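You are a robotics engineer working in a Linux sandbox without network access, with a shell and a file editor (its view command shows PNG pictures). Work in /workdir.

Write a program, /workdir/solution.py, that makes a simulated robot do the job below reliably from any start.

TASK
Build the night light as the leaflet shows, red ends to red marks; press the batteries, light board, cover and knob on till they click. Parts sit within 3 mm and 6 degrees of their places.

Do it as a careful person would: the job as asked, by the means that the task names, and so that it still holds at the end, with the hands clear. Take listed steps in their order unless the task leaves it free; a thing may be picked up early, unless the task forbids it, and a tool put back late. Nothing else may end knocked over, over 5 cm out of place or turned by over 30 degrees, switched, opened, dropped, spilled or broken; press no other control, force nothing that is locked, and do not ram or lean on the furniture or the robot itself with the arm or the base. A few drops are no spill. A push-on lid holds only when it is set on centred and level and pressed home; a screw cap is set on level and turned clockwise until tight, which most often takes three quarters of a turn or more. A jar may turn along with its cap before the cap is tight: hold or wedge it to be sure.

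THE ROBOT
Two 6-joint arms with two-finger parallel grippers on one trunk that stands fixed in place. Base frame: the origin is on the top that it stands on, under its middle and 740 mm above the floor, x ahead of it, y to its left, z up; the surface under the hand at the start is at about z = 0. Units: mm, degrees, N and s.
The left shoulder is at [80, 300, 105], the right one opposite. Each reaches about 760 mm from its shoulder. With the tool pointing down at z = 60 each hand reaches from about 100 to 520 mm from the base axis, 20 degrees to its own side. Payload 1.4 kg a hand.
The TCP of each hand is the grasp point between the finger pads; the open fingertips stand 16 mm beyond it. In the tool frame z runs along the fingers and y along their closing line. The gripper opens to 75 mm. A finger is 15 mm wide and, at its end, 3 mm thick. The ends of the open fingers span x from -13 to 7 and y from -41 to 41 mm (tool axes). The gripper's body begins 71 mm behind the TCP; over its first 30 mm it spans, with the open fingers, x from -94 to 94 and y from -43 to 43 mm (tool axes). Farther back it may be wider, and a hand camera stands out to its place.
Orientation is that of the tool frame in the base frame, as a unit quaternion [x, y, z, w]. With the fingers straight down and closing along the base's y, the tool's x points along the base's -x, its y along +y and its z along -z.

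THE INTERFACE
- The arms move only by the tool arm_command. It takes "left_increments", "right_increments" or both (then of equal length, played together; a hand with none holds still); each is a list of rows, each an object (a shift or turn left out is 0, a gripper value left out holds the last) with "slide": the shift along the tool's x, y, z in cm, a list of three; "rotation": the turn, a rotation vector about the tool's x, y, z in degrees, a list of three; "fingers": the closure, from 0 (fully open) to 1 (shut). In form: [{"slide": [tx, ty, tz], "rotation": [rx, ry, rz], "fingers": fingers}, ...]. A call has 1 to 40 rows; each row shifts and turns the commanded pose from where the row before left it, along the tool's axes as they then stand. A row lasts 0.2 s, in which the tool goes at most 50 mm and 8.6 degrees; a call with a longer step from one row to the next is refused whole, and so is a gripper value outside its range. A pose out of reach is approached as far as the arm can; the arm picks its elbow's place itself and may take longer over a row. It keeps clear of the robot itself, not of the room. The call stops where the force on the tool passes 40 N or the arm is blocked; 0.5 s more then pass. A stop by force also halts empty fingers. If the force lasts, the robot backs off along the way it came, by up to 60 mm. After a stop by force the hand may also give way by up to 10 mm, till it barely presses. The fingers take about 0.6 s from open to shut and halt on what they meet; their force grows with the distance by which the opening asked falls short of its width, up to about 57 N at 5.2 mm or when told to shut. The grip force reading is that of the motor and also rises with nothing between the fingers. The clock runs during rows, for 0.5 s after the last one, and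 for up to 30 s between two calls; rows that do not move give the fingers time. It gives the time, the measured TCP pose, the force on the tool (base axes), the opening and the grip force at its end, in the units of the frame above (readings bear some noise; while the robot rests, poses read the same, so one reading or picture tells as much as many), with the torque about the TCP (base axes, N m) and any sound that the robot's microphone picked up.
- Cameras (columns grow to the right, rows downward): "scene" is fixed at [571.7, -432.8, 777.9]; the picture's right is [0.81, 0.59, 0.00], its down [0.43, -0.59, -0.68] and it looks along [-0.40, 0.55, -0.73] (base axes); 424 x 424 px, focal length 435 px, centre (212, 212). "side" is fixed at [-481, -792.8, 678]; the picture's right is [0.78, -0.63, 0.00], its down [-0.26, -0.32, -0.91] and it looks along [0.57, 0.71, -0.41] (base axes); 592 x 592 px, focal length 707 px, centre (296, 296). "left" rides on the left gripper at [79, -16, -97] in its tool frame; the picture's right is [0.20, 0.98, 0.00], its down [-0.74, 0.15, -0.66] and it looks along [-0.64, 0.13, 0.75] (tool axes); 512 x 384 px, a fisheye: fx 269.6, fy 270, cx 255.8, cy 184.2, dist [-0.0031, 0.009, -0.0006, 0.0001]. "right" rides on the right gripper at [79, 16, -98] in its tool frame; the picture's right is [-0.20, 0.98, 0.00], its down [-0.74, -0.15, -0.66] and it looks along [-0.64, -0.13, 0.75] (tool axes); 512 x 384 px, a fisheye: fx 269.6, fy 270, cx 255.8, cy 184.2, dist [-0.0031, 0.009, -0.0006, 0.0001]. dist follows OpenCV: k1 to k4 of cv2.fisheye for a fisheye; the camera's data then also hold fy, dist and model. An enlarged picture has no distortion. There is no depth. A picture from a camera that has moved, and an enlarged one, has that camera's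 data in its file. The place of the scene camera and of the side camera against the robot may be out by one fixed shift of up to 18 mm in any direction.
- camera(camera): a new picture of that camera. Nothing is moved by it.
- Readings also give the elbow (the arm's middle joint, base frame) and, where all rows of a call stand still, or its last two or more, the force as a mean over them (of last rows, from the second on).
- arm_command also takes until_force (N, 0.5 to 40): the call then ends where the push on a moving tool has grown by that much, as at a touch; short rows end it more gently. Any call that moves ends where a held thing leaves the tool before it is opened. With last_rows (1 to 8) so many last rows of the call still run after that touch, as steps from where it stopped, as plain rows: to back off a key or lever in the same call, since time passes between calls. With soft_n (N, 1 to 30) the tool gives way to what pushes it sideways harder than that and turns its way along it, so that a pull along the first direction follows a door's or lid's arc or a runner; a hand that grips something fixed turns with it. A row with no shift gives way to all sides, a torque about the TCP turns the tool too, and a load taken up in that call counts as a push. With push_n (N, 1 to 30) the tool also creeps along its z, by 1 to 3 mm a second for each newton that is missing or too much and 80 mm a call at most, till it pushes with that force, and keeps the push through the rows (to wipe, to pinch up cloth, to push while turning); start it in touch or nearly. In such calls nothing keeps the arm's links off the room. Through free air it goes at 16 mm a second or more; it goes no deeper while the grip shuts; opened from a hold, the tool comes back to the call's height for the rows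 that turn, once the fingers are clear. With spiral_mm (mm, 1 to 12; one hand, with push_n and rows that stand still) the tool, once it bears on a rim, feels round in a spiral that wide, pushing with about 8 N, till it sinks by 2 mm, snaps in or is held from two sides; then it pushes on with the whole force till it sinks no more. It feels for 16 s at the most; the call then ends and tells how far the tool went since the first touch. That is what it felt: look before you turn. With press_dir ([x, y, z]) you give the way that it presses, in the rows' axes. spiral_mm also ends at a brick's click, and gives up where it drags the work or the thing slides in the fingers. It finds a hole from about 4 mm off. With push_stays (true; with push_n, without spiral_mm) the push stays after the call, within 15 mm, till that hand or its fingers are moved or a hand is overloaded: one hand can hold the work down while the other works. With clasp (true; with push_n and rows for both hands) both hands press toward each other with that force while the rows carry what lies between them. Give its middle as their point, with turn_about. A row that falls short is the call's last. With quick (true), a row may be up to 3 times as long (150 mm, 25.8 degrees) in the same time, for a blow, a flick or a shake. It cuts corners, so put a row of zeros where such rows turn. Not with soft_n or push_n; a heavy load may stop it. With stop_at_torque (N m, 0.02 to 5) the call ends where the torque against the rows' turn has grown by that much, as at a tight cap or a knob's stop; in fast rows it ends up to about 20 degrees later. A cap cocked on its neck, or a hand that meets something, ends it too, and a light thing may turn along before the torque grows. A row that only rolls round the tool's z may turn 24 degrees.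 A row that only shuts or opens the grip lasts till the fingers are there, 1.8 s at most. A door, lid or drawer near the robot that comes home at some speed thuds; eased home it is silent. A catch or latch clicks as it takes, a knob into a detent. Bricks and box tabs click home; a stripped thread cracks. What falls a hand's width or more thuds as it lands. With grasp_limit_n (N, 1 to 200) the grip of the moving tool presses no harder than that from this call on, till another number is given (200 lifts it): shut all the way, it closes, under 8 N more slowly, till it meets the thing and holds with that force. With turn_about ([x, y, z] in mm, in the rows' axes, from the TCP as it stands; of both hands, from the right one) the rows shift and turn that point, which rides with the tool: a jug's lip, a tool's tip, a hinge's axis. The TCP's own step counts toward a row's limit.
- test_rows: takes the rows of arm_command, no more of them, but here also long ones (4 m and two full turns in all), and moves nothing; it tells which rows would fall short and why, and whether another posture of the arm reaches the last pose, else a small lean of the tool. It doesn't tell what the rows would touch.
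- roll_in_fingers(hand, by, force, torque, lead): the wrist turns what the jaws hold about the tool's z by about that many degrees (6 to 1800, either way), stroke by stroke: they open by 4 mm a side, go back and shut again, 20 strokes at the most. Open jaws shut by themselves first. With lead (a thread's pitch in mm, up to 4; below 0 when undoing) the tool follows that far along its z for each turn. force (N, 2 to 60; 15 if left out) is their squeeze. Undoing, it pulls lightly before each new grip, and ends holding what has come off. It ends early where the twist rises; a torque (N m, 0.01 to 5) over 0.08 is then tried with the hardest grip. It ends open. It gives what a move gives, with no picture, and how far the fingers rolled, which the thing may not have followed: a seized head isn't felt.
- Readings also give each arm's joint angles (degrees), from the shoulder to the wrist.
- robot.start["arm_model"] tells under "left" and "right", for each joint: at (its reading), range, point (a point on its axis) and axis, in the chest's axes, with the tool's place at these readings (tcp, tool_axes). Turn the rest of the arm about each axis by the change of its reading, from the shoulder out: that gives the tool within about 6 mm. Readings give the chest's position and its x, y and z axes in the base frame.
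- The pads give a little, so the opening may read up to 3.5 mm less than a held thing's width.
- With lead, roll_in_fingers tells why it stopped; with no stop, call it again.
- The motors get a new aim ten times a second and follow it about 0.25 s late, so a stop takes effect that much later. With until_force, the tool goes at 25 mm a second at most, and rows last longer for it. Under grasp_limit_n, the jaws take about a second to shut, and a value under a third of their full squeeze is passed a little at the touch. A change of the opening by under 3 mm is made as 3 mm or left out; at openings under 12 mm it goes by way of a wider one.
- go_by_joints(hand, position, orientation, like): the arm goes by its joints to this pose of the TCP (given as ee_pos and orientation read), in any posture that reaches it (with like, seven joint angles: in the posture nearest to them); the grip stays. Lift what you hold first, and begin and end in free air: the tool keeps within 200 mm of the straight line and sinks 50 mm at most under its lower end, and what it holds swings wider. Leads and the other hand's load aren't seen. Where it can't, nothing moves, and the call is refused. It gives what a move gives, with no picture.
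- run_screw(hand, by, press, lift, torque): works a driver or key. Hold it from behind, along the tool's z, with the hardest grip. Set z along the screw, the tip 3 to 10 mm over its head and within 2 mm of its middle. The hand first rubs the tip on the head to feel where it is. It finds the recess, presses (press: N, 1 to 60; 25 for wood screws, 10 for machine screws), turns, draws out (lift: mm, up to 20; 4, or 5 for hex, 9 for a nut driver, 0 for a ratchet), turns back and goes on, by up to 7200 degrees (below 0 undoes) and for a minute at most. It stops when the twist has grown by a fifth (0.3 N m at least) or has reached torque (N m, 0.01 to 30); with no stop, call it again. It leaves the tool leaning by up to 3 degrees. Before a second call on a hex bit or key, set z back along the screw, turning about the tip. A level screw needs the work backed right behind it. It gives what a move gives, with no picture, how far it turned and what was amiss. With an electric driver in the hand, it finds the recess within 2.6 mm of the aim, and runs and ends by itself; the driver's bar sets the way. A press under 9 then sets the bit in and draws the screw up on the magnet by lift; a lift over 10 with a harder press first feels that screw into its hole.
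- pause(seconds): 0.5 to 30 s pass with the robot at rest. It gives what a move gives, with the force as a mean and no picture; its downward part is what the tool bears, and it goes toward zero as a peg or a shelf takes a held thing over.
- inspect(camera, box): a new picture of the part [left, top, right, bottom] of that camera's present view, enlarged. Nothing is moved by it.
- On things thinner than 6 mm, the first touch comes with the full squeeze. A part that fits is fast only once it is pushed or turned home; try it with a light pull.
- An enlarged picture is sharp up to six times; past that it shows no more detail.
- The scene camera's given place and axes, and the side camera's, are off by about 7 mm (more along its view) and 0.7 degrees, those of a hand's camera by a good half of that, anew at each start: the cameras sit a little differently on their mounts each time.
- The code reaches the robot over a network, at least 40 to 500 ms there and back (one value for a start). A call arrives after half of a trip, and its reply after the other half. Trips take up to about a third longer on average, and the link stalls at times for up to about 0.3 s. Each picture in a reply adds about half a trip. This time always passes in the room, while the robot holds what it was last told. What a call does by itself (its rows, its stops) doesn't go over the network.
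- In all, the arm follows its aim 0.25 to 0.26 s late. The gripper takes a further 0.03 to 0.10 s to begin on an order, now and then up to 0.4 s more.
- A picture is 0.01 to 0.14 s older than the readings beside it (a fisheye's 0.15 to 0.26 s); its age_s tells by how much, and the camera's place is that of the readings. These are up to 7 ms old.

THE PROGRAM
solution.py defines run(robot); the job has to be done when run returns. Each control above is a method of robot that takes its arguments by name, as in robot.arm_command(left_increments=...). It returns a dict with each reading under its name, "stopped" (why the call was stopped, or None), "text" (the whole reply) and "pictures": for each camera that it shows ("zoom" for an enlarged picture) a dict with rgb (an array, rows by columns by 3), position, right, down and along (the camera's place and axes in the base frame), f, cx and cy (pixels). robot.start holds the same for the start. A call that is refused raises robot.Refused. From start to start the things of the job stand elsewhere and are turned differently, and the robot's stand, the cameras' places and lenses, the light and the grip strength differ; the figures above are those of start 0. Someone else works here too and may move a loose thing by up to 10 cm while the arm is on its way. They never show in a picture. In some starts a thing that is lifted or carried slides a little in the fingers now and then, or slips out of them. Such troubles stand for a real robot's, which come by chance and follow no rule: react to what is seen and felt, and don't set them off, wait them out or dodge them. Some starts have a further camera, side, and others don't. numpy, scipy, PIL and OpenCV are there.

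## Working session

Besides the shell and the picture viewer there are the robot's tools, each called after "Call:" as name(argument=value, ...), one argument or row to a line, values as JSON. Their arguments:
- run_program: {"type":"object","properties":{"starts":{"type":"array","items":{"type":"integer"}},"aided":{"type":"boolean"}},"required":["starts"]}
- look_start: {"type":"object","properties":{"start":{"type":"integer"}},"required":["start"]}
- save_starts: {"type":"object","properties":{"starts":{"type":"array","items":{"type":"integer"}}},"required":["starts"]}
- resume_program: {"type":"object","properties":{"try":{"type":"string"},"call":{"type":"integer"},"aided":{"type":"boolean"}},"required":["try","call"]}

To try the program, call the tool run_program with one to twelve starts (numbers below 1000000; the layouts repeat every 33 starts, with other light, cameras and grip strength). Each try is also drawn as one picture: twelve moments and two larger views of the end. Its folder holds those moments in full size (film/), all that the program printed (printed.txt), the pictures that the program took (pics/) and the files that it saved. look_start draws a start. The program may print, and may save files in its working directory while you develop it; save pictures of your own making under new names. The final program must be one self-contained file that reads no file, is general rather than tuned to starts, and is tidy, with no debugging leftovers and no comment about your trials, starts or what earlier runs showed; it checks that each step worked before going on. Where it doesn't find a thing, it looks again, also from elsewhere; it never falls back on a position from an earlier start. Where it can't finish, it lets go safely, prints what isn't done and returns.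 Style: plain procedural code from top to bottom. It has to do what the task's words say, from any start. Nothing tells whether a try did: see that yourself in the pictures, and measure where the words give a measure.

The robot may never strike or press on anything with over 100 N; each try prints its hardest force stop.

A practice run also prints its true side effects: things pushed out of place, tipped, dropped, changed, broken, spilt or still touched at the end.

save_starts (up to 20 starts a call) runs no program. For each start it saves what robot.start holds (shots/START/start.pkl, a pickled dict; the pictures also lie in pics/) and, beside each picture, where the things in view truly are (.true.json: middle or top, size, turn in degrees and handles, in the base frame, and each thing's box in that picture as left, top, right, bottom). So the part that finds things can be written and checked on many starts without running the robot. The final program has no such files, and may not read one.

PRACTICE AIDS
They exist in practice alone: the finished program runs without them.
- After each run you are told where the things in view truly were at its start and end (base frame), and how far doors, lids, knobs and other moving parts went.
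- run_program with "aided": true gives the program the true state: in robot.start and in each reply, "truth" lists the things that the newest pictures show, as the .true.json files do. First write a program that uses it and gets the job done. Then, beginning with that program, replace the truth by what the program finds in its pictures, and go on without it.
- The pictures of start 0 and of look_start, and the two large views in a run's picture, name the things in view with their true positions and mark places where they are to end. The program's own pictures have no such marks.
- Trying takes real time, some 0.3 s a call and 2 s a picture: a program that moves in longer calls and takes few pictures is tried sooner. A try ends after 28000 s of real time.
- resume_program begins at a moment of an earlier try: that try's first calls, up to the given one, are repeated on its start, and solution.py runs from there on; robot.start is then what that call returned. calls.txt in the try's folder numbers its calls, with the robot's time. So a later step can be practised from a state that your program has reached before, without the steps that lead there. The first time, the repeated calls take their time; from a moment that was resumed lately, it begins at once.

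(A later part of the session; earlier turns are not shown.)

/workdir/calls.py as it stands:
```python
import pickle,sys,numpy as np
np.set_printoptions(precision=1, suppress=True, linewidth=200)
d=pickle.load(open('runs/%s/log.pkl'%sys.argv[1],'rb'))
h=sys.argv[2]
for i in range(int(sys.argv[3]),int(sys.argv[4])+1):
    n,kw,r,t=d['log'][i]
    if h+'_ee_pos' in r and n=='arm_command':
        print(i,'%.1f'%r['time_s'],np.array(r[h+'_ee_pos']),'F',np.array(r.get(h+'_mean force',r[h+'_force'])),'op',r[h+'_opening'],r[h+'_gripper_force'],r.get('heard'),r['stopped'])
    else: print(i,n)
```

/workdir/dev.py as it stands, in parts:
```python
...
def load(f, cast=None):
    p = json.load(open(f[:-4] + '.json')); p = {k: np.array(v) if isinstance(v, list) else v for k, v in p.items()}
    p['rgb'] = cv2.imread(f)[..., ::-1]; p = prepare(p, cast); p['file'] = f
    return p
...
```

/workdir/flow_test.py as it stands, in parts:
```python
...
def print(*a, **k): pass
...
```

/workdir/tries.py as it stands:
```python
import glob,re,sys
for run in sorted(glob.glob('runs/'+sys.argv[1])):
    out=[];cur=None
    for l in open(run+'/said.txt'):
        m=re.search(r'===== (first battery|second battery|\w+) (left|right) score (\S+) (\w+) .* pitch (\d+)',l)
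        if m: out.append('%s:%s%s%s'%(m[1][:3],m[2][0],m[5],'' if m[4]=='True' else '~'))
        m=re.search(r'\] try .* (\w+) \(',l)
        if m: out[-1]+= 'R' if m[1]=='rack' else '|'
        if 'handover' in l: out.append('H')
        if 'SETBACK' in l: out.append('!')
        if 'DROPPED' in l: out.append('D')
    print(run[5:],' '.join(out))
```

Call:
run_program(
  starts=[84,85,86,87,88,89,90,91,92,93,94,95],
)

```text
start 84: the program ran to its end; ended at 615 s after 352 calls; force stops 0; side effects: none; picture: runs/041_start84/film.png
truly, at the start (base frame, mm): lamp base middle [446.0, 118.0, 27.0], turned 158.0 degrees; wave panel middle [249.0, -31.0, 31.0], turned -127.0 degrees; hill panel middle [286.0, -58.0, 43.0], turned -127.0 degrees; mountain panel middle [323.0, -86.0, 56.0], turned -127.0 degrees; sun panel middle [358.0, -113.0, 70.0], turned -127.0 degrees; battery middle [488.0, 483.0, 7.0], turned 158.0 degrees; battery middle [593.0, 316.0, 7.0], turned -144.0 degrees; light board middle [567.0, 230.0, 8.0], turned -60.0 degrees; slotted cover middle [396.0, 344.0, 22.0], turned -119.0 degrees; dimmer knob middle [495.0, 303.0, 9.0], turned 25.0 degrees; panel rack middle [304.0, -72.0, 10.0], turned -127.0 degrees; battery rest middle [527.0, 571.0, 7.0], turned -21.0 degrees; leaflet middle [659.0, 11.0, 133.0], turned -138.0 degrees
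truly, at the end (base frame, mm): lamp base middle [445.0, 118.0, 27.0], turned 158.0 degrees; wave panel middle [444.0, 116.0, 65.0], turned 158.0 degrees; hill panel middle [440.0, 106.0, 77.0], turned -21.0 degrees; mountain panel middle [436.0, 95.0, 90.0], turned -22.0 degrees; sun panel middle [432.0, 85.0, 104.0], turned 158.0 degrees; battery middle [419.0, 159.0, 27.0], turned 158.0 degrees; battery middle [493.0, 129.0, 27.0], turned 158.0 degrees; light board middle [438.0, 101.0, 24.0], turned 158.0 degrees; slotted cover middle [445.0, 118.0, 32.0], turned 158.0 degrees; dimmer knob middle [456.0, 144.0, 51.0], turned 169.0 degrees; panel rack middle [302.0, -72.0, 10.0], turned -127.0 degrees
Trying again: the first battery is not where it was
The night light is built.
calls 352 cpu 48

start 85: the program ran to its end; ended at 1077 s after 551 calls; force stops 0; side effects: none; picture: runs/041_start85/film.png
truly, at the start (base frame, mm): lamp base middle [236.0, -22.0, 27.0], turned 177.0 degrees; wave panel middle [305.0, -233.0, 31.0], turned -66.0 degrees; hill panel middle [347.0, -214.0, 43.0], turned -66.0 degrees; mountain panel middle [389.0, -195.0, 56.0], turned -66.0 degrees; sun panel middle [430.0, -177.0, 70.0], turned -66.0 degrees; battery middle [359.0, 404.0, 7.0], turned 71.0 degrees; battery middle [532.0, 426.0, 7.0], turned 171.0 degrees; light board middle [127.0, 129.0, 8.0], turned -101.0 degrees; slotted cover middle [332.0, 141.0, 22.0], turned 39.0 degrees; dimmer knob middle [184.0, 258.0, 9.0], turned -96.0 degrees; panel rack middle [368.0, -204.0, 10.0], turned -66.0 degrees; battery rest middle [260.0, 430.0, 7.0], turned 0.0 degrees; leaflet middle [580.0, 59.0, 133.0], turned -89.0 degrees
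truly, at the end (base frame, mm): lamp base middle [237.0, -22.0, 27.0], turned 178.0 degrees; wave panel middle [237.0, -25.0, 65.0], turned -2.0 degrees; hill panel middle [236.0, -36.0, 77.0], turned -2.0 degrees; mountain panel middle [236.0, -47.0, 90.0], turned -3.0 degrees; sun panel middle [236.0, -58.0, 104.0], turned -2.0 degrees; battery middle [198.0, 7.0, 28.0], turned 177.0 degrees; light board middle [236.0, -41.0, 24.0], turned 177.0 degrees; slotted cover middle [237.0, -22.0, 32.0], turned 177.0 degrees; dimmer knob middle [238.0, 6.0, 51.0], turned 66.0 degrees; battery rest middle [260.0, 430.0, 7.0], turned 0.0 degrees; panel rack middle [361.0, -205.0, 10.0], turned -67.0 degrees
Trying again: the wave is not seen where it was left
The night light is built.
calls 551 cpu 115

start 86: the program ran to its end; ended at 246 s after 167 calls; force stops 0; side effects: none; picture: runs/041_start86/film.png
truly, at the start (base frame, mm): lamp base middle [217.0, -178.0, 27.0], turned -60.0 degrees; wave panel middle [202.0, -355.0, 31.0], turned -110.0 degrees; hill panel middle [245.0, -371.0, 43.0], turned -110.0 degrees; mountain panel middle [288.0, -387.0, 56.0], turned -110.0 degrees; sun panel middle [330.0, -402.0, 70.0], turned -110.0 degrees; battery middle [112.0, 176.0, 7.0], turned -152.0 degrees; battery middle [239.0, 342.0, 7.0], turned 40.0 degrees; light board middle [509.0, 108.0, 8.0], turned -121.0 degrees; slotted cover middle [175.0, 29.0, 22.0], turned 10.0 degrees; dimmer knob middle [346.0, 114.0, 9.0], turned 62.0 degrees; battery rest middle [260.0, 230.0, 7.0], turned 0.0 degrees; panel rack middle [266.0, -379.0, 10.0], turned -110.0 degrees
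truly, at the end (base frame, mm): lamp base middle [217.0, -179.0, 27.0], turned -60.0 degrees; wave panel middle [202.0, -355.0, 31.0], turned -110.0 degrees; hill panel middle [245.0, -371.0, 43.0], turned -110.0 degrees; mountain panel middle [288.0, -387.0, 56.0], turned -110.0 degrees; sun panel middle [330.0, -402.0, 70.0], turned -110.0 degrees; battery middle [173.0, -158.0, 28.0], turned -60.0 degrees; battery middle [239.0, 342.0, 7.0], turned 40.0 degrees; light board middle [509.0, 108.0, 8.0], turned -121.0 degrees; slotted cover middle [175.0, 29.0, 22.0], turned 10.0 degrees; dimmer knob middle [346.0, 114.0, 9.0], turned 62.0 degrees; battery rest middle [260.0, 230.0, 7.0], turned 0.0 degrees; panel rack middle [266.0, -379.0, 10.0], turned -110.0 degrees; leaflet middle [552.0, -209.0, 133.0], turned -94.0 degrees
Trying again: the left hand found no way
Trying again: the left hand found no way
Trying again: the left hand found no way
Trying again: the left hand found no way
Trying again: the left hand found no way
Trying again: the left hand found no way
Trying again: the left hand found no way
Trying again: the left hand found no way
Trying again: the left hand found no way
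Trying again: the left hand found no way
Trying again: the left hand found no way
Trying again: the left hand found no way
Trying again: the left hand found no way
Trying again: the left hand found no way
Trying again: the left hand found no way
Trying again: the left hand found no way
Trying again: the left hand found no way
Trying again: the left hand found no way
Trying again: the left hand found no way
Trying again: the left hand found no way
Trying again: the left hand found no way
Trying again: the left hand found no way
Trying again: the left hand found no way
Trying again: the left hand found no way
Stopped: the second battery could not be fitted
Not fitted: second battery, board, cover, knob, wave, hill, mountain, sun
calls 167 cpu 45

start 87: the program ran to its end; ended at 687 s after 309 calls; force stops 0; side effects: none; picture: runs/041_start87/film.png
truly, at the start (base frame, mm): lamp base middle [135.0, -99.0, 27.0], turned -14.0 degrees; wave panel middle [283.0, -375.0, 31.0], turned -101.0 degrees; hill panel middle [328.0, -384.0, 43.0], turned -101.0 degrees; mountain panel middle [373.0, -393.0, 56.0], turned -101.0 degrees; sun panel middle [417.0, -401.0, 70.0], turned -101.0 degrees; battery middle [342.0, -128.0, 7.0], turned 149.0 degrees; battery middle [381.0, 297.0, 7.0], turned 68.0 degrees; light board middle [400.0, -37.0, 8.0], turned 90.0 degrees; slotted cover middle [227.0, 59.0, 22.0], turned -15.0 degrees; dimmer knob middle [409.0, 86.0, 9.0], turned -8.0 degrees; battery rest middle [260.0, 230.0, 7.0], turned 0.0 degrees; panel rack middle [351.0, -388.0, 10.0], turned -101.0 degrees; leaflet middle [615.0, -62.0, 133.0], turned -89.0 degrees
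truly, at the end (base frame, mm): lamp base middle [137.0, -99.0, 27.0], turned -14.0 degrees; wave panel middle [137.0, -97.0, 65.0], turned -14.0 degrees; hill panel middle [140.0, -87.0, 77.0], turned -14.0 degrees; mountain panel middle [143.0, -76.0, 90.0], turned -14.0 degrees; sun panel middle [145.0, -65.0, 104.0], turned -14.0 degrees; battery middle [91.0, -117.0, 27.0], turned -14.0 degrees; battery middle [169.0, -136.0, 28.0], turned -14.0 degrees; light board middle [141.0, -81.0, 24.0], turned -14.0 degrees; slotted cover middle [137.0, -99.0, 32.0], turned -14.0 degrees; dimmer knob middle [130.0, -126.0, 51.0], turned 22.0 degrees; panel rack middle [334.0, -384.0, 10.0], turned -101.0 degrees; battery rest middle [260.0, 230.0, 7.0], turned 0.0 degrees
Trying again: the mountain slipped out of the fingers
The night light is built.
calls 309 cpu 63

start 88: the program ran to its end; ended at 760 s after 371 calls; force stops 0; side effects: none; picture: runs/041_start88/film.png
truly, at the start (base frame, mm): lamp base middle [312.0, -202.0, 27.0], turned 169.0 degrees; wave panel middle [130.0, -420.0, 31.0], turned -88.0 degrees; hill panel middle [176.0, -418.0, 43.0], turned -88.0 degrees; mountain panel middle [222.0, -417.0, 56.0], turned -88.0 degrees; sun panel middle [267.0, -416.0, 70.0], turned -88.0 degrees; battery middle [350.0, 60.0, 7.0], turned 152.0 degrees; battery middle [432.0, 32.0, 7.0], turned -14.0 degrees; light board middle [459.0, 156.0, 8.0], turned -159.0 degrees; slotted cover middle [206.0, 19.0, 22.0], turned -39.0 degrees; dimmer knob middle [30.0, 174.0, 9.0], turned -46.0 degrees; panel rack middle [199.0, -418.0, 10.0], turned -88.0 degrees; battery rest middle [260.0, 230.0, 7.0], turned 0.0 degrees
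truly, at the end (base frame, mm): lamp base middle [313.0, -201.0, 27.0], turned 169.0 degrees; wave panel middle [313.0, -204.0, 65.0], turned -11.0 degrees; hill panel middle [311.0, -215.0, 77.0], turned -11.0 degrees; mountain panel middle [308.0, -225.0, 90.0], turned -11.0 degrees; sun panel middle [306.0, -236.0, 104.0], turned -11.0 degrees; battery middle [280.0, -166.0, 27.0], turned 169.0 degrees; battery middle [358.0, -181.0, 28.0], turned 168.0 degrees; light board middle [310.0, -220.0, 24.0], turned 169.0 degrees; slotted cover middle [313.0, -201.0, 32.0], turned 169.0 degrees; dimmer knob middle [319.0, -174.0, 51.0], turned 168.0 degrees; battery rest middle [260.0, 230.0, 7.0], turned 0.0 degrees; panel rack middle [199.0, -418.0, 10.0], turned -88.0 degrees
Trying again: the cover slipped out of the fingers
Trying again: the cover slipped out of the fingers
The night light is built.
calls 371 cpu 69

start 89: the program ran to its end; ended at 567 s after 296 calls; force stops 0; side effects: none; picture: runs/041_start89/film.png
truly, at the start (base frame, mm): lamp base middle [207.0, -154.0, 27.0], turned -10.0 degrees; wave panel middle [309.0, -391.0, 31.0], turned -63.0 degrees; hill panel middle [350.0, -370.0, 43.0], turned -63.0 degrees; mountain panel middle [391.0, -349.0, 56.0], turned -63.0 degrees; sun panel middle [434.0, -327.0, 70.0], turned -63.0 degrees; battery middle [364.0, 337.0, 7.0], turned 123.0 degrees; battery middle [223.0, 109.0, 7.0], turned -19.0 degrees; light board middle [61.0, 113.0, 8.0], turned -139.0 degrees; slotted cover middle [206.0, 5.0, 22.0], turned -169.0 degrees; dimmer knob middle [418.0, -37.0, 9.0], turned -102.0 degrees; panel rack middle [371.0, -359.0, 10.0], turned -63.0 degrees; battery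 rest middle [260.0, 230.0, 7.0], turned 0.0 degrees; leaflet middle [598.0, -96.0, 133.0], turned -92.0 degrees
truly, at the end (base frame, mm): lamp base middle [207.0, -153.0, 27.0], turned -10.0 degrees; wave panel middle [207.0, -151.0, 65.0], turned -10.0 degrees; hill panel middle [209.0, -140.0, 77.0], turned -10.0 degrees; mountain panel middle [211.0, -129.0, 90.0], turned -10.0 degrees; sun panel middle [213.0, -118.0, 104.0], turned -10.0 degrees; battery middle [241.0, -188.0, 27.0], turned -10.0 degrees; battery middle [162.0, -174.0, 27.0], turned -10.0 degrees; light board middle [210.0, -134.0, 24.0], turned -10.0 degrees; slotted cover middle [207.0, -153.0, 32.0], turned -10.0 degrees; dimmer knob middle [202.0, -181.0, 51.0], turned 83.0 degrees; battery rest middle [260.0, 230.0, 7.0], turned 0.0 degrees; panel rack middle [371.0, -359.0, 10.0], turned -63.0 degrees
Trying again: the first battery has moved
Trying again: the knob is not where it was
The night light is built.
calls 296 cpu 51

start 90: the program ran to its end; ended at 673 s after 379 calls; force stops 0; side effects: none; picture: runs/041_start90/film.png
truly, at the start (base frame, mm): lamp base middle [391.0, 204.0, 27.0], turned 68.0 degrees; wave panel middle [211.0, 32.0, 31.0], turned -96.0 degrees; hill panel middle [257.0, 27.0, 43.0], turned -96.0 degrees; mountain panel middle [302.0, 22.0, 56.0], turned -96.0 degrees; sun panel middle [347.0, 17.0, 70.0], turned -96.0 degrees; battery middle [368.0, 613.0, 7.0], turned 27.0 degrees; battery middle [391.0, 554.0, 7.0], turned 7.0 degrees; light board middle [505.0, 597.0, 8.0], turned -4.0 degrees; slotted cover middle [272.0, 441.0, 22.0], turned 87.0 degrees; dimmer knob middle [184.0, 504.0, 9.0], turned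 130.0 degrees; battery rest middle [260.0, 630.0, 7.0], turned 0.0 degrees; panel rack middle [279.0, 25.0, 10.0], turned -96.0 degrees
truly, at the end (base frame, mm): lamp base middle [391.0, 204.0, 27.0], turned 69.0 degrees; wave panel middle [388.0, 205.0, 65.0], turned 69.0 degrees; hill panel middle [378.0, 209.0, 77.0], turned -111.0 degrees; mountain panel middle [368.0, 212.0, 90.0], turned -111.0 degrees; sun panel middle [358.0, 217.0, 104.0], turned -111.0 degrees; battery middle [431.0, 231.0, 28.0], turned 68.0 degrees; battery middle [402.0, 156.0, 28.0], turned 68.0 degrees; light board middle [373.0, 210.0, 24.0], turned 68.0 degrees; slotted cover middle [391.0, 204.0, 32.0], turned 69.0 degrees; dimmer knob middle [417.0, 193.0, 51.0], turned -160.0 degrees; battery rest middle [260.0, 630.0, 7.0], turned 0.0 degrees; panel rack middle [279.0, 24.0, 10.0], turned -96.0 degrees
Trying again: the fingers missed the board
Trying again: the wave is not seen where it was left
Stopped: the wave was not found
Not fitted: wave
calls 379 cpu 65

start 91: the program ran to its end; ended at 596 s after 334 calls; force stops 0; side effects: none; picture: runs/041_start91/film.png
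truly, at the start (base frame, mm): lamp base middle [301.0, -4.0, 27.0], turned -151.0 degrees; wave panel middle [255.0, -220.0, 31.0], turned -120.0 degrees; hill panel middle [295.0, -243.0, 43.0], turned -120.0 degrees; mountain panel middle [334.0, -267.0, 56.0], turned -120.0 degrees; sun panel middle [373.0, -289.0, 70.0], turned -120.0 degrees; battery middle [-39.0, 226.0, 7.0], turned 19.0 degrees; battery middle [384.0, 227.0, 7.0], turned 42.0 degrees; light board middle [381.0, 417.0, 8.0], turned 124.0 degrees; slotted cover middle [258.0, 218.0, 22.0], turned -93.0 degrees; dimmer knob middle [148.0, 37.0, 9.0], turned -164.0 degrees; panel rack middle [314.0, -255.0, 10.0], turned -120.0 degrees; battery rest middle [210.0, 380.0, 7.0], turned 0.0 degrees; leaflet middle [573.0, 36.0, 133.0], turned -92.0 degrees
truly, at the end (base frame, mm): lamp base middle [301.0, -4.0, 27.0], turned -151.0 degrees; wave panel middle [303.0, -6.0, 65.0], turned -151.0 degrees; hill panel middle [308.0, -16.0, 77.0], turned -151.0 degrees; mountain panel middle [313.0, -26.0, 90.0], turned -151.0 degrees; sun panel middle [319.0, -35.0, 104.0], turned -151.0 degrees; battery middle [322.0, 40.0, 27.0], turned -151.0 degrees; battery middle [253.0, 1.0, 28.0], turned -151.0 degrees; light board middle [311.0, -20.0, 24.0], turned -151.0 degrees; slotted cover middle [301.0, -4.0, 32.0], turned -151.0 degrees; dimmer knob middle [288.0, 21.0, 51.0], turned 31.0 degrees; battery rest middle [210.0, 380.0, 7.0], turned 0.0 degrees; panel rack middle [315.0, -255.0, 10.0], turned -120.0 degrees
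Trying again: the first battery is not where it was
Trying again: the first battery is not where it was
The night light is built.
calls 334 cpu 71

start 92: the program ran to its end; ended at 677 s after 325 calls; force stops 0; side effects: none; picture: runs/041_start92/film.png
truly, at the start (base frame, mm): lamp base middle [301.0, -47.0, 27.0], turned 15.0 degrees; wave panel middle [224.0, -288.0, 31.0], turned -106.0 degrees; hill panel middle [268.0, -301.0, 43.0], turned -106.0 degrees; mountain panel middle [312.0, -314.0, 56.0], turned -106.0 degrees; sun panel middle [355.0, -326.0, 70.0], turned -106.0 degrees; battery middle [180.0, 371.0, 7.0], turned -92.0 degrees; battery middle [379.0, 371.0, 7.0], turned -24.0 degrees; light board middle [322.0, 233.0, 8.0], turned 18.0 degrees; slotted cover middle [127.0, 116.0, 22.0], turned -163.0 degrees; dimmer knob middle [385.0, 322.0, 9.0], turned -11.0 degrees; panel rack middle [290.0, -307.0, 10.0], turned -106.0 degrees; battery rest middle [260.0, 330.0, 7.0], turned 0.0 degrees; leaflet middle [548.0, 54.0, 133.0], turned -84.0 degrees
truly, at the end (base frame, mm): lamp base middle [301.0, -47.0, 27.0], turned 16.0 degrees; wave panel middle [300.0, -45.0, 65.0], turned 16.0 degrees; hill panel middle [297.0, -34.0, 77.0], turned 16.0 degrees; mountain panel middle [294.0, -23.0, 90.0], turned -164.0 degrees; sun panel middle [291.0, -13.0, 104.0], turned -164.0 degrees; battery middle [347.0, -63.0, 28.0], turned 15.0 degrees; battery middle [270.0, -85.0, 27.0], turned 15.0 degrees; light board middle [296.0, -29.0, 24.0], turned 15.0 degrees; slotted cover middle [301.0, -47.0, 32.0], turned 16.0 degrees; dimmer knob middle [308.0, -74.0, 51.0], turned 36.0 degrees; panel rack middle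 [290.0, -307.0, 10.0], turned -106.0 degrees; battery rest middle [260.0, 330.0, 7.0], turned 0.0 degrees
Trying again: the fingers missed the cover
The night light is built.
calls 325 cpu 55

start 93: the program ran to its end; ended at 719 s after 384 calls; force stops 0; side effects: none; picture: runs/041_start93/film.png
truly, at the start (base frame, mm): lamp base middle [275.0, -106.0, 27.0], turned 168.0 degrees; wave panel middle [289.0, -302.0, 31.0], turned -98.0 degrees; hill panel middle [334.0, -309.0, 43.0], turned -98.0 degrees; mountain panel middle [380.0, -315.0, 56.0], turned -98.0 degrees; sun panel middle [424.0, -322.0, 70.0], turned -98.0 degrees; battery middle [137.0, 181.0, 7.0], turned -89.0 degrees; battery middle [394.0, 326.0, 7.0], turned 179.0 degrees; light board middle [427.0, -133.0, 8.0], turned -7.0 degrees; slotted cover middle [326.0, 130.0, 22.0], turned 23.0 degrees; dimmer knob middle [79.0, 44.0, 9.0], turned 79.0 degrees; panel rack middle [357.0, -312.0, 10.0], turned -98.0 degrees; battery rest middle [260.0, 330.0, 7.0], turned 0.0 degrees; leaflet middle [609.0, -14.0, 133.0], turned -96.0 degrees
truly, at the end (base frame, mm): lamp base middle [274.0, -105.0, 27.0], turned 169.0 degrees; wave panel middle [274.0, -108.0, 65.0], turned 169.0 degrees; hill panel middle [271.0, -118.0, 77.0], turned -11.0 degrees; mountain panel middle [269.0, -129.0, 90.0], turned 169.0 degrees; sun panel middle [267.0, -140.0, 104.0], turned 169.0 degrees; battery middle [240.0, -70.0, 27.0], turned 168.0 degrees; battery middle [319.0, -86.0, 27.0], turned 168.0 degrees; light board middle [270.0, -124.0, 24.0], turned 168.0 degrees; slotted cover middle [274.0, -105.0, 32.0], turned 169.0 degrees; dimmer knob middle [280.0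, -78.0, 51.0], turned 23.0 degrees; battery rest middle [260.0, 330.0, 7.0], turned 0.0 degrees; panel rack middle [357.0, -312.0, 10.0], turned -98.0 degrees
Trying again: the first battery is not where it was
The night light is built.
calls 384 cpu 62

start 94: the program ran to its end; ended at 882 s after 440 calls; force stops 0; side effects: none; picture: runs/041_start94/film.png
truly, at the start (base frame, mm): lamp base middle [270.0, 192.0, 27.0], turned -168.0 degrees; wave panel middle [160.0, -102.0, 31.0], turned -65.0 degrees; hill panel middle [201.0, -82.0, 43.0], turned -65.0 degrees; mountain panel middle [243.0, -63.0, 56.0], turned -65.0 degrees; sun panel middle [283.0, -44.0, 70.0], turned -65.0 degrees; battery middle [308.0, 588.0, 7.0], turned 55.0 degrees; battery middle [131.0, 175.0, 7.0], turned 87.0 degrees; light board middle [425.0, 521.0, 8.0], turned -54.0 degrees; slotted cover middle [239.0, 400.0, 22.0], turned -49.0 degrees; dimmer knob middle [18.0, 438.0, 9.0], turned 100.0 degrees; leaflet middle [498.0, 199.0, 133.0], turned -81.0 degrees; panel rack middle [222.0, -72.0, 10.0], turned -65.0 degrees; battery rest middle [210.0, 580.0, 7.0], turned 0.0 degrees
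truly, at the end (base frame, mm): lamp base middle [291.0, 272.0, 43.0], turned -60.0 degrees; wave panel middle [160.0, -102.0, 31.0], turned -65.0 degrees; hill panel middle [201.0, -82.0, 43.0], turned -65.0 degrees; mountain panel middle [243.0, -63.0, 56.0], turned -65.0 degrees; sun panel middle [283.0, -44.0, 70.0], turned -65.0 degrees; battery middle [227.0, 339.0, 52.0], turned 123.0 degrees; battery middle [247.0, 291.0, 53.0], turned -60.0 degrees; light board middle [425.0, 521.0, 8.0], turned -54.0 degrees; slotted cover middle [233.0, 400.0, 22.0], turned -49.0 degrees; dimmer knob middle [18.0, 438.0, 9.0], turned 100.0 degrees; leaflet middle [498.0, 199.0, 133.0], turned -81.0 degrees; panel rack middle [222.0, -72.0, 10.0], turned -65.0 degrees; battery rest middle [210.0, 580.0, 7.0], turned 0.0 degrees
Trying again: the second battery has not clicked
Trying again: the left hand found no way
Trying again: the right hand found no way
Trying again: the right hand found no way
Trying again: the left hand found no way
Trying again: the base is not where it was
Stopped: the base was not found
Not fitted: second battery, board, cover, knob, wave, hill, mountain, sun
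calls 440 cpu 70

start 95: the program ran to its end; ended at 526 s after 292 calls; force stops 0; side effects: none; picture: runs/041_start95/film.png
truly, at the start (base frame, mm): lamp base middle [315.0, -88.0, 27.0], turned -54.0 degrees; wave panel middle [425.0, -327.0, 31.0], turned -47.0 degrees; hill panel middle [458.0, -295.0, 43.0], turned -47.0 degrees; mountain panel middle [492.0, -264.0, 56.0], turned -47.0 degrees; sun panel middle [524.0, -233.0, 70.0], turned -47.0 degrees; battery middle [-94.0, 119.0, 7.0], turned -177.0 degrees; battery middle [60.0, -131.0, 7.0], turned 48.0 degrees; light board middle [102.0, -73.0, 8.0], turned 134.0 degrees; slotted cover middle [217.0, -225.0, 22.0], turned 150.0 degrees; dimmer knob middle [215.0, -1.0, 9.0], turned -54.0 degrees; panel rack middle [475.0, -279.0, 10.0], turned -47.0 degrees; leaflet middle [548.0, 123.0, 133.0], turned -51.0 degrees; battery rest middle [21.0, 134.0, 7.0], turned 45.0 degrees
truly, at the end (base frame, mm): lamp base middle [316.0, -88.0, 27.0], turned -54.0 degrees; wave panel middle [318.0, -87.0, 65.0], turned -54.0 degrees; hill panel middle [327.0, -80.0, 77.0], turned -54.0 degrees; mountain panel middle [336.0, -73.0, 90.0], turned 126.0 degrees; sun panel middle [345.0, -67.0, 104.0], turned 126.0 degrees; battery middle [270.0, -72.0, 28.0], turned -54.0 degrees; battery middle [317.0, -137.0, 28.0], turned -54.0 degrees; light board middle [332.0, -77.0, 24.0], turned -54.0 degrees; slotted cover middle [316.0, -88.0, 32.0], turned -54.0 degrees; dimmer knob middle [294.0, -104.0, 51.0], turned 72.0 degrees; panel rack middle [475.0, -279.0, 10.0], turned -47.0 degrees; battery rest middle [21.0, 134.0, 7.0], turned 45.0 degrees; leaflet middle [548.0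, 123.0, 133.0], turned -51.0 degrees
Trying again: the first battery has moved
The night light is built.
calls 292 cpu 47
```

```bash
cd /workdir && python3 tries.py '041_*' | cut -c1-200; cut -c1-170 runs/041_start86/said.txt | sed -n '1,200p' | grep -v mount | awk 'NR<62'
```

```text
041_start84 fir:l20 ! fir:l35~ fir:l15| sec:l20| boa:l25~ boa:l5| cov:l10| kno:l5| wav:l10| hil:l10| mou:l30| sun:r75|
041_start85 fir:l5| sec:l20| boa:l10| cov:l5| kno:l0| wav:r0| hil:r5| mou:r10| sun:l40| sun:l40R mou:r10R hil:r5R wav:l0| hil:r5| mou:r10| sun:l40|
041_start86 fir:r0| sec:l25 ! sec:l25 ! sec:l25 ! sec:l35 ! sec:l35 ! sec:l20~ ! sec:l0~ ! sec:l0~ ! sec:l20 ! sec:l10~ ! sec:l30~ ! sec:l20~ ! sec:l15~ ! sec:l15~ ! sec:l20 ! sec:l10~ ! sec:l30~ ! se
041_start87 fir:r10| sec:l5| boa:r0| cov:r0| kno:l0| wav:r0| hil:r0| mou:r0 ! mou:r0| sun:r0|
041_start88 fir:r10| sec:r20| boa:l5~ boa:r0| cov:r5 ! cov:r35 ! cov:r0| kno:l30| wav:r0| hil:r5| mou:r20| sun:r15|
041_start89 fir:r0 ! fir:l20| sec:l0| boa:l25| cov:r0| kno:r0 ! kno:r10| wav:r0| hil:r0| mou:r20| sun:r15|
041_start90 fir:l0| sec:l5| boa:l25~ ! boa:l45~ boa:l10| cov:l0| kno:l0| wav:l0| hil:l0| mou:r40| sun:r45|
041_start91 fir:l0 ! fir:l20 ! fir:l20| sec:l0| boa:l0| cov:l15| kno:l0| wav:r5| hil:r10| mou:r20| sun:r15|
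041_start92 fir:l20| sec:l0| boa:l0| cov:l0 ! cov:l5| kno:l0| wav:r0| hil:r5| mou:r10| sun:r15|
041_start93 fir:r20 ! fir:l15| sec:r35| boa:r5~ boa:r10| cov:l0~ cov:r15| kno:r5| wav:r0| hil:r0| mou:r5| sun:r10|
041_start94 fir:l0| sec:l5| ! sec:l20 ! sec:r25 ! sec:r20 ! sec:l30 ! sec:l15 !
041_start95 fir:l20 ! fir:r20| sec:r0| boa:r10| cov:r0| kno:r0| wav:r0| hil:r5| mou:r10| sun:r25|
[17 20s]   leaflet scene 0.86 [ 613.8 -175.3    9.3]
[20 27s]   mark base [ 219.5 -168.3] 0.21
[21 27s]   #7 found 0.41 True base share 0.96 n 342 odd 1 moved [ -3.6 -13.1   5.3  -3.1   2.8  13. ]
[21 27s]   mark cover [ 450.5 -885.1] 0.24
[22 27s]   #8 found 0.34 False cover share 0.38 n 24 odd -1 moved [ 95.3 -46.9  57.5  -2.9  -1.4  22.1]
[22 27s]   mark rack [ 283.8 -392.1] 0.23
[23 27s]   #9 found 0.71 True rack share 0.91 n 325 odd 1 moved [ -9.1 -13.3  -1.2   0.5   0.5  -7.1]
[23 27s]   mark board [528.5  98.9] 0.18
[23 27s]   mark knob [ 301.3 -342.6] 0.46
[24 27s]   #10 found 0.19 False knob share 0.11 n 6 odd -1 moved [-0.1  3.5  0.3  0.  -0.1  0.4]
[24 27s]   mark knob [ 257.2 -326.5] 0.33
[25 27s]   #11 found 0.35 False knob share 0.22 n 5 odd -1 moved [ 6.7 -9.5  0.2 -0.  -0.  -2.5]
[28 41s]   mark cover [172.7   7.9] 0.60
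[29 41s]   #12 found 0.64 True cover share 1.00 n 316 odd 1 moved [-3.7  6.8 10.  -2.6  1.2  8.2]
[29 41s]   mark board [508.5 116.4] 0.31
[30 41s]   #13 found 0.51 True board share 0.92 n 176 odd 1 moved [-1.8  2.1 -2.3 -0.9 -0.1 12.1]
[30 41s]   mark knob [344.5 119.7] 0.76
[31 41s]   #14 found 0.68 True knob share 0.91 n 48 odd 0 moved [-1.2 -0.7  3.1  0.3 -0.2 -1.4]
[34 53s]   mark first battery [134.2 181.3] 0.59
[35 53s]   #15 found 0.81 True first battery share 0.95 n 75 odd 2 moved [-1.6 -4.6 -4.4  0.5 -0.6 -2.4]
[35 53s]   mark second battery [266.1 346.5] 0.42
[36 53s]   #16 found 0.83 True second battery share 1.00 n 62 odd 0 moved [ 3.7  5.9 -3.7 -0.3 -0.   6. ]
[38 58s]   mark rest [280.3 241.8] 0.80
[39 58s]   #17 found 0.87 True rest share 0.92 n 94 odd 1 moved [-3.  12.6  5.9 -1.4 -0.5 10.4]
[41 62s]   leaflet right 0.85 [ 565.2 -213.5   -2.1]
[41 62s] ===== first battery right score 136 True out [0. 0. 1.] pitch 0
[43 69s]   #18 observe first battery share 0.96 n 72 odd 0 moved [-0.3 -3.9  0.3 -0.3 -0.3 -0.7]
[44 75s]   STOPPED <re.Match object; span=(623, 652), match='as far as the arm can: row 28'> 28.3
[45 75s]   #19 observe first battery share 0.95 n 120 odd 8 moved [ 0.3  2.  -1.2  0.6 -0.5 -0.6]
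[47 76s]   #20 observe first battery share 0.97 n 147 odd 6 moved [-0.2  0.3  2.2  0.6 -0.  -0.2]
[51 82s]     unsettled [-3.2  0.5  0.8 -0.2 -0.5  0.1]
[52 84s] closed first battery 12.7 [-2.2  0.8  0.7 -0.2 -0.5  0. ]
[54 86s]   #21 held first battery share 0.94 n 74 odd -1 moved [-2.5  0.2  0.5  0.   0.1 -0.4]
[56 93s]   #22 observe base share 0.95 n 363 odd 2 moved [ 3.3 -0.7  0.3 -0.3 -0.  -0.3]
[58 94s]   #23 observe base share 0.95 n 422 odd 2 moved [-0.3 -0.8  0.4 -0.1  0.1 -0.1]
[59 94s]   #24 held first battery share 0.87 n 71 odd -1 moved [ 0.2  0.2  0.3 -0.1 -0.4 -0.1]
[61 97s]   #25 observe base share 0.97 n 406 odd 1 moved [-0.6  0.  -0.1  0.   0.1  0.1]
[63 99s] try first battery base (0, 0) 0
[64 102s] down first battery [-0.5  0.6  4.2  0.2 -0.1 -0.3] [-0.5  0.8  3.9]
[66 105s]   pressed 11 True [0.  0.6 7.6]
[71 112s]   #26 observe first battery share 0.76 n 97 odd 2 moved [ 0.6 -0.4  0.5 -1.1 -0.3 -0.2]
[71 112s] ===== second battery left score 119 True out [0. 0. 1.] pitch 25
[76 124s]   #27 observe second battery share 0.98 n 61 odd 11 moved [-10.9  13.   -5.6   0.2   0.6  -0.2]
[79 128s] SETBACK the left hand found no way
[79 128s] ===== second battery left score 75 True out [0. 0. 1.] pitch 25
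[82 132s] SETBACK the left hand found no way
[82 132s] ===== second battery left score 47 True out [0. 0. 1.] pitch 25
[85 136s] SETBACK the left hand found no way
[85 136s] ===== second battery left score 2 True out [0. 0. 1.] pitch 35
[90 144s]   #28 observe second battery share 0.98 n 128 odd 6 moved [-3.2  3.   1.7 -0.6 -2.4  0.1]
[93 147s] SETBACK the left hand found no way
[93 147s] ===== second battery left score -4 True out [0. 0. 1.] pitch 35
[96 151s] SETBACK the left hand found no way
[96 151s] ===== second battery left score -15 False out [0. 0. 1.] pitch 20
[99 155s] SETBACK the left hand found no way
[99 155s] ===== second battery left score -27 False out [0. 0. 1.] pitch 0
[102 159s] SETBACK the left hand found no way
[102 159s] ===== second battery left score -27 False out [0. 0. 1.] pitch 0
[105 163s] SETBACK the left hand found no way
[105 163s] ===== second battery left score -44 True out [0. 0. 1.] pitch 20
[108 166s] SETBACK the left hand found no way
```

```bash
cd /workdir && cat lib/50_room.py
```

```text
# ---------------------------------------------------------------- keeping clear

def along(T, start, end, radius, count):
    """A row of balls (x, y, z, radius) fixed to the frames T."""
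    centres = apply(T, np.linspace(start, end, count))
    return np.concatenate([centres, np.full(centres.shape[:-1] + (1,), float(radius))], -1)


def hand_balls(hand, opening):
    """Balls (x, y, z, radius) that cover the hand, in the tool's frame."""
    finger = ((14, -3.5, 4.5, 1.5, 2), (8, -9, 4, 2.2, 2.5), (2, -14, 3.5, 2.6, 3), (-5, -20, 3, 3.3, 4),
              (-13, -26, 2, 4.4, 5), (-24, -35, 0, 7, 8), (-36, -45, -2, 10, 11), (-52, -80, -5, 14, 17))
    balls = [(x, side * (opening / 2 + y), z, r) for z, x0, x1, y, r in finger for x in np.linspace(x0, x1, 3) for side in (-1, 1)]
    balls += [(x, y, -78, 25) for x in (-76, -44, -12) for y in (-27, 27)] + [(-44, 0, -112, 38), (-44, 0, -145, 38)]
    return np.array(balls + [(x, -SIDE[hand] * y, z, r) for x, y, z, r in ((84, 16, -106, 25), (52, 8, -114, 16), (20, 0, -120, 18))])


def load_balls(name, grip):
    """Small balls along the edges of a held thing, in the tool's frame."""
    points = MODELS[name]["points"]
    low, high = points.min(0), points.max(0)
    grid = box(*(np.linspace(a, b, 2 + int((b - a) / 35)) for a, b in zip(low, high)))
    return np.c_[apply(grip, grid), np.ones(len(grid))]


def body_balls(job, hand, q, balls):
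    """At the joint angles q: the balls of the upper arm, and those of the rest of the arm with the given tool balls."""
    upper, fore, wrist, housing, tool = true_frames(arm_errors(job, hand), q, hand)
    centres = apply(tool, balls[:, :3])
    outer = [np.concatenate([centres, np.broadcast_to(balls[:, 3:], centres.shape[:-1] + (1,))], -1),
             along(wrist, (0, 0, 0), (-25, 0, WRIST), 55, 2), along(fore, (-45, 0, 20), (-10, 0, FORE - 50), 48, 5)]
    return along(upper, (0, 0, 0), (0, 0, UPPER), 48, 6), np.concatenate(outer, -2)


def robot_balls(job, hand, parked=False):
    """Balls that cover the other arm, the pole between the arms and their feet."""
    other = OTHER[hand]
    q, balls, berth = job["arms"][other]["q"], hand_balls(other, job["arms"][other]["opening"]), 0
    if not holds_out(job, other):
        q, balls, berth = PARKED[other] if parked else q, hand_balls(other, 75)[36:], 16
    pole = [along(np.eye(4), (0, 0, 20), (0, 0, 60), 58, 2), along(np.eye(4), (-15, 0, 80), (-165, 0, 600), 36, 14)]
    feet = [along(FOOT[h], (0, 0, -75), (0, 0, 0), 58, 3) for h in SIDE] + [along(FOOT[h], (3, -82, -69), (3, 82, -69), 38, 6) for h in SIDE]
    return np.vstack([np.vstack(body_balls(job, other, q, balls)) + (0, 0, 0, berth), *pole, *feet])


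def surroundings(job, hand, without=None, parked=False):
    """What an arm has to keep clear of, without one thing if so told, and with the other arm where it is or parked."""
    shapes = [(BULK[name], T) for name, T in thing_poses(job).items() if name != without] + [(PLATE, FOOT[h] @ shift(z=-105)) for h in SIDE]
    planes = [model["planes"] @ inv(T) for model, T in shapes]
    unknown = [name for name in BULK if name not in (*thing_poses(job), "rest", *(arm["holds"] for arm in job["arms"].values()))]
    floor = max([BULK[name]["points"][:, 2].max() + 8 for name in unknown], default=0.0)
    starts = np.cumsum([0] + [len(p) for p in planes])
    return {"planes": np.vstack(planes).astype(np.float32), "balls": robot_balls(job, hand, parked),
            "first": np.concatenate([start + model["first"] for start, (model, _) in zip(starts, shapes)]),
            "bounds": ConvexHull(job["known ground"]).equations, "floor": floor}


def outside(shape, points):
    """About how far the points are from a shape; below zero inside it."""
    heights = points.astype(np.float32) @ shape["planes"][:, :3].T + shape["planes"][:, 3]
    return np.maximum.reduceat(heights, shape["first"], axis=-1).min(-1)


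def beyond_ground(room, points):
    """How far the points lie outside the part of the table that is known to be open."""
    return (points[..., :2] @ room["bounds"][:, :2].T + room["bounds"][:, 2]).max(-1)


def clearance(job, hand, q, balls, room):
    """Least distance between the arm and the room at each of the joint angles q.

    Height over the table counts for less up to where the small things end, as one of them may have been moved."""
    upper, outer = body_balls(job, hand, q, balls)
    centres, radii, n = outer[..., :3], outer[..., 3], len(balls)
    free = np.minimum(outside(room, centres), WALL_GAP - beyond_ground(room, centres))
    floor = np.minimum(room["floor"], 140 + np.maximum(centres[..., 0] - 60, 0))
    free = np.minimum(free, centres[..., 2] - floor + 1.5 * (radii < 3.5))
    squares = np.sum(centres ** 2, -1)[..., None] + np.sum(room["balls"][:, :3] ** 2, -1) - 2 * centres @ room["balls"][:, :3].T
    free = np.minimum(free, (np.sqrt(np.abs(squares)) - room["balls"][:, 3]).min(-1))
    own = length(centres[..., :n, None, :] - upper[..., None, :, :3]) - upper[..., None, :, 3]
    free[..., :n] = np.minimum(free[..., :n], own.min(-1))
    height = np.interp((centres[..., 2] - radii).min(-1), (12, 67, 1000), (12, 24, 957))
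    return np.minimum((free - radii).min(-1), height)


PLATE = model_of([(box((-40, 40), (-102, 102), (0, 12)), "dark")])
OTHER = {"left": "right", "right": "left"}
WALL_GAP = 175.0


def escape(job, hand, q, balls, room):
    """Small steps that lead from the joint angles q out of a narrow place."""
    steps, free = [q], clearance(job, hand, q[None], balls, room)[0]
    while free < 24 and len(steps) < 14:
        tool = frames(steps[-1], hand)[-1]
        out = UP - tool[:3, 2]
        ways = np.vstack([UP, -tool[:3, 2], out, job["random"].normal(0.4 * out, 1, (100, 3))])
        turns = job["random"].normal(0, 1.2, (len(ways), 6)) * (0, 0, 0, 1, 1, 1) * (np.arange(len(ways)) > 2)[:, None]
        ways = 9 * ways / length(ways)[:, None]
        q = solve_joints(shift(*ways.T) @ tool @ nudge(turns), hand)
        after = clearance(job, hand, q, balls, room)
        fit = (joint_room(q) > min(1.5, joint_room(steps[-1]))) & (after > free - 0.5)
        if not fit.any():
            break
        best = np.where(fit, after + 0.15 * ways @ out, -np.inf).argmax()
        steps, free = steps + [q[best]], after[best]
    return steps


def route(job, hand, goal, balls, room):
    """Joint angles to pass on the way to the goal, or None where no clear way is found."""
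    out, into = (escape(job, hand, q, balls, room) for q in (job["arms"][hand]["q"], goal))
    stops = way_between(job, hand, out[-1], into[-1], balls, room)
    return stops and out[1:] + stops + into[-2::-1]


def way_between(job, hand, start, goal, balls, room):
    """Grow a tree of clear moves from either end till the two meet, then cut the corners."""
    random, ends = job["random"], clearance(job, hand, np.array([start, goal]), balls, room)

    def toward(a, b, margin):
        """The clear part of the straight way from a to b, and whether that is all of it."""
        q = np.linspace(a, b, 2 + int(np.abs((b - a) * JOINT_TRAVEL).sum() / 16))
        near = [end - 1.0 + 0.08 * np.abs((q - p) * JOINT_TRAVEL).sum(-1) for end, p in zip(ends, (start, goal))]
        need = np.minimum(margin, np.minimum(*near))
        for k in range(1, len(q), 12):
            blocked = clearance(job, hand, q[k:k + 12], balls, room) < need[k:k + 12]
            if blocked.any():
                return q[:k + blocked.argmax()], False
        return q, True

    def nearest(tree, q):
        return tree[length((np.array([way[-1] for way in tree]) - q) * JOINT_TRAVEL).argmin()]

    trees, aim = ([[start]], [[goal]]), goal
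    for n, margin in enumerate(np.linspace(22, 12, 700)):
        way = nearest(trees[n % 2], aim)
        clear, _ = toward(way[-1], aim, margin)
        way = way + [clear[len(clear) * 3 // 4]]
        other = nearest(trees[1 - n % 2], way[-1])
        if toward(way[-1], other[-1], margin)[1]:
            break
        trees[n % 2].append(way)
        aim = start + random.uniform(-0.2, 1.2, 6) * (goal - start) + random.normal(0, 1, 6) * random.uniform(4, 30)
        aim = np.clip(aim + random.uniform(0, 1) * (PARKED[hand] - aim) * (0, 1, 1, 1, 1, 0), *(JOINT_RANGE + [[3], [-3]]))
    else:
        return None
    stops = way + other[::-1] if n % 2 == 0 else other + way[::-1]
    for _ in range(3):
        points = [q for a, b in zip(stops, stops[1:]) for q in np.linspace(a, b, 3, endpoint=False)][::-1]
        stops = stops[-1:]
        while points:
            last = next((k for k in range(len(points) - 1, 0, -1) if toward(stops[-1], points[k], margin)[1]), 0)
            stops, points = stops + [points[last]], points[last + 1:]
        if len(stops) == 2:
            return [goal]
    return stops[-2::-1]


JOINT_TRAVEL = np.array([6.5, 6.5, 6.0, 4.5, 3.0, 2.0])
PARKED = {hand: np.array([8 * side, -35, 88, 80, 0, 0]) for hand, side in SIDE.items()}
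```

```bash
cd /workdir && python3 calls.py 041_start86 left 71 86 | cut -c1-230; python3 - <<'E'
import pickle
d=pickle.load(open('runs/041_start86/log.pkl','rb'))
for i in (77,78,79,80):
    n,kw,r,t=d['log'][i]
    print(i,n,len(kw.get('left_increments',[])),r['text'][:1100]);print()
E
```

```text
71 inspect
72 119.5 [231.4 323.2 320.8] F [0.3 0.  0.8] op 74.9 0.0 None None
73 120.5 [231.4 323.2 320.8] F [-0.7  0.2  0.6] op 74.9 0.1 None None
74 121.5 [231.4 323.2 320.8] F [ 0.7 -0.7  0.2] op 74.9 0.0 None None
75 124.5 [262.4 353.8 135.7] F [-0.2 -0.2  0.1] op 74.9 0.1 None None
76 inspect
77 125.9 [262.3 353.8 135.7] F [-0.8  0.4  0.7] op 74.9 0.0 None None
78 126.9 [262.3 353.8 135.7] F [-0.1  0.1  0.4] op 74.9 0.0 None None
79 127.9 [262.3 353.8 135.6] F [0.2 0.1 0.4] op 74.9 0.2 None None
80 129.8 [262.3 353.8 135.6] F [-0.2 -0.5  0.2] op 74.9 0.1 None None
81 130.8 [262.3 353.8 135.6] F [-0.1  0.4  0.6] op 74.9 0.0 None None
82 131.8 [262.3 353.8 135.5] F [-0.1  0.2  0.2] op 74.9 0.0 None None
83 133.7 [262.3 353.8 135.5] F [-0.   0.1  0.3] op 74.9 0.1 None None
84 134.7 [262.3 353.8 135.5] F [-0.1  0.2  0.2] op 74.9 0.0 None None
85 135.7 [262.3 353.8 135.5] F [-0.2  0.4  0.3] op 74.9 0.0 None None
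86 137.7 [262.2 353.8 135.4] F [-0.1  0.1  0.5] op 74.9 0.0 None None
77 arm_command 0 time_s: 125.9
left_ee_pos: [262.3, 353.8, 135.7]
left_orientation: [0.249, 0.967, 0.047, 0.028]
left_force: [-0.8, 0.4, 0.7]
left_torque: [-0.01, 0.03, 0.01]
left_opening: 74.9
left_gripper_force: 0.0
left_joint angles: [-4.9, -10.8, 0.0, 111.9, 74.1, 94.0, -34.0]
left_elbow: [31.0, 297.0, 364.1]
right_ee_pos: [233.0, -317.2, 320.9]
right_orientation: [0.04, 0.915, -0.024, 0.4]
right_force: [-0.3, 2.4, 2.6]
right_torque: [0.01, 0.08, -0.08]
right_opening: 22.8
right_gripper_force: 0.1
right_joint angles: [-4.8, -35.1, 0.0, 88.1, 79.9, 90.8, -0.1]
right_elbow: [-71.1, -289.1, 321.2]
right joints allow a turn about the tool's z of: [150.0, -150.0]
chest position: [-0.1, 0.1, 105.1]
chest axes: [[1.0, 0.0, 0.0], [0.0, 1.0, 0.0], [0.0, 0.0, 1.0]]

78 arm_command 0 time_s: 126.9
left_ee_pos: [262.3, 353.8, 135.7]
left_orientation: [0.249, 0.967, 0.047, 0.028]
left_force: [0.1, -0.5, 0.1]
left_mean force: [-0.14, 0.09, 0.39]
left_torque: [-0.02, 0.0, 0.03]
left_opening: 74.9
left_gripper_force: 0.0
left_joint angles: [-4.9, -10.8, 0.0, 111.9, 74.0, 94.0, -34.0]
left_elbow: [31.0, 297.0, 364.1]
right_ee_pos: [232.9, -317.4, 320.9]
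right_orientation: [0.04, 0.915, -0.025, 0.4]
right_force: [-0.2, 0.0, -0.2]
right_mean force: [0.17, 0.7, 0.66]
right_torque: [0.0, 0.02, 0.0]
right_opening: 22.8
right_gripper_force: 0.1
right_joint angles: [-4.8, -35.1, 0.0, 88.1, 79.9, 90.9, -0.1]
right_elbow: [-71.1, -289.1, 321.2]
right joints allow a turn about the tool's z of: [150.0, -150.0]
chest position: [-0.1, 0.1, 105.1]
chest axes: [[1.0, 0.0, 0.0], [0.0, 1.0, 0.0], [0.0, 0.0, 1.0]]

79 arm_command 0 time_s: 127.9
left_ee_pos: [262.3, 353.8, 135.6]
left_orientation: [0.249, 0.967, 0.047, 0.028]
left_force: [-0.1, 0.4, 0.5]
left_mean force: [0.25, 0.13, 0.41]
left_torque: [-0.03, 0.01, -0.02]
left_opening: 74.9
left_gripper_force: 0.2
left_joint angles: [-4.9, -10.8, 0.0, 111.9, 74.0, 94.0, -34.0]
left_elbow: [31.0, 297.0, 364.1]
right_ee_pos: [232.9, -317.4, 320.9]
right_orientation: [0.04, 0.915, -0.025, 0.4]
right_force: [0.0, 1.0, 0.0]
right_mean force: [0.42, 0.15, 0.17]
right_torque: [-0.04, 0.01, -0.03]
right_opening: 22.8
right_gripper_force: 0.0
right_joint angles: [-4.8, -35.1, 0.0, 88.1, 79.9, 90.9, -0.1]
right_elbow: [-71.1, -289.1, 321.2]
right joints allow a turn about the tool's z of: [150.0, -150.0]
chest position: [-0.1, 0.1, 105.1]
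chest axes: [[1.0, 0.0, 0.0], [0.0, 1.0, 0.0], [0.0, 0.0, 1.0]]

80 arm_command 0 time_s: 129.8
left_ee_pos: [262.3, 353.8, 135.6]
left_orientation: [0.249, 0.967, 0.047, 0.028]
left_force: [0.7, -0.3, 1.2]
left_mean force: [-0.2, -0.49, 0.24]
left_torque: [-0.04, 0.01, 0.01]
left_opening: 74.9
left_gripper_force: 0.1
left_joint angles: [-4.9, -10.8, 0.0, 111.9, 74.0, 94.0, -34.0]
left_elbow: [31.0, 297.0, 364.1]
right_ee_pos: [232.9, -317.4, 320.9]
right_orientation: [0.04, 0.915, -0.025, 0.4]
right_force: [-0.2, -0.7, 1.0]
right_mean force: [0.23, 0.21, 0.06]
right_torque: [0.0, 0.0, 0.01]
right_opening: 22.8
right_gripper_force: 0.0
right_joint angles: [-4.8, -35.1, 0.0, 88.1, 79.9, 90.9, -0.1]
right_elbow: [-71.1, -289.1, 321.2]
right joints allow a turn about the tool's z of: [150.0, -150.0]
chest position: [-0.1, 0.1, 105.1]
chest axes: [[1.0, 0.0, 0.0], [0.0, 1.0, 0.0], [0.0, 0.0, 1.0]]
```

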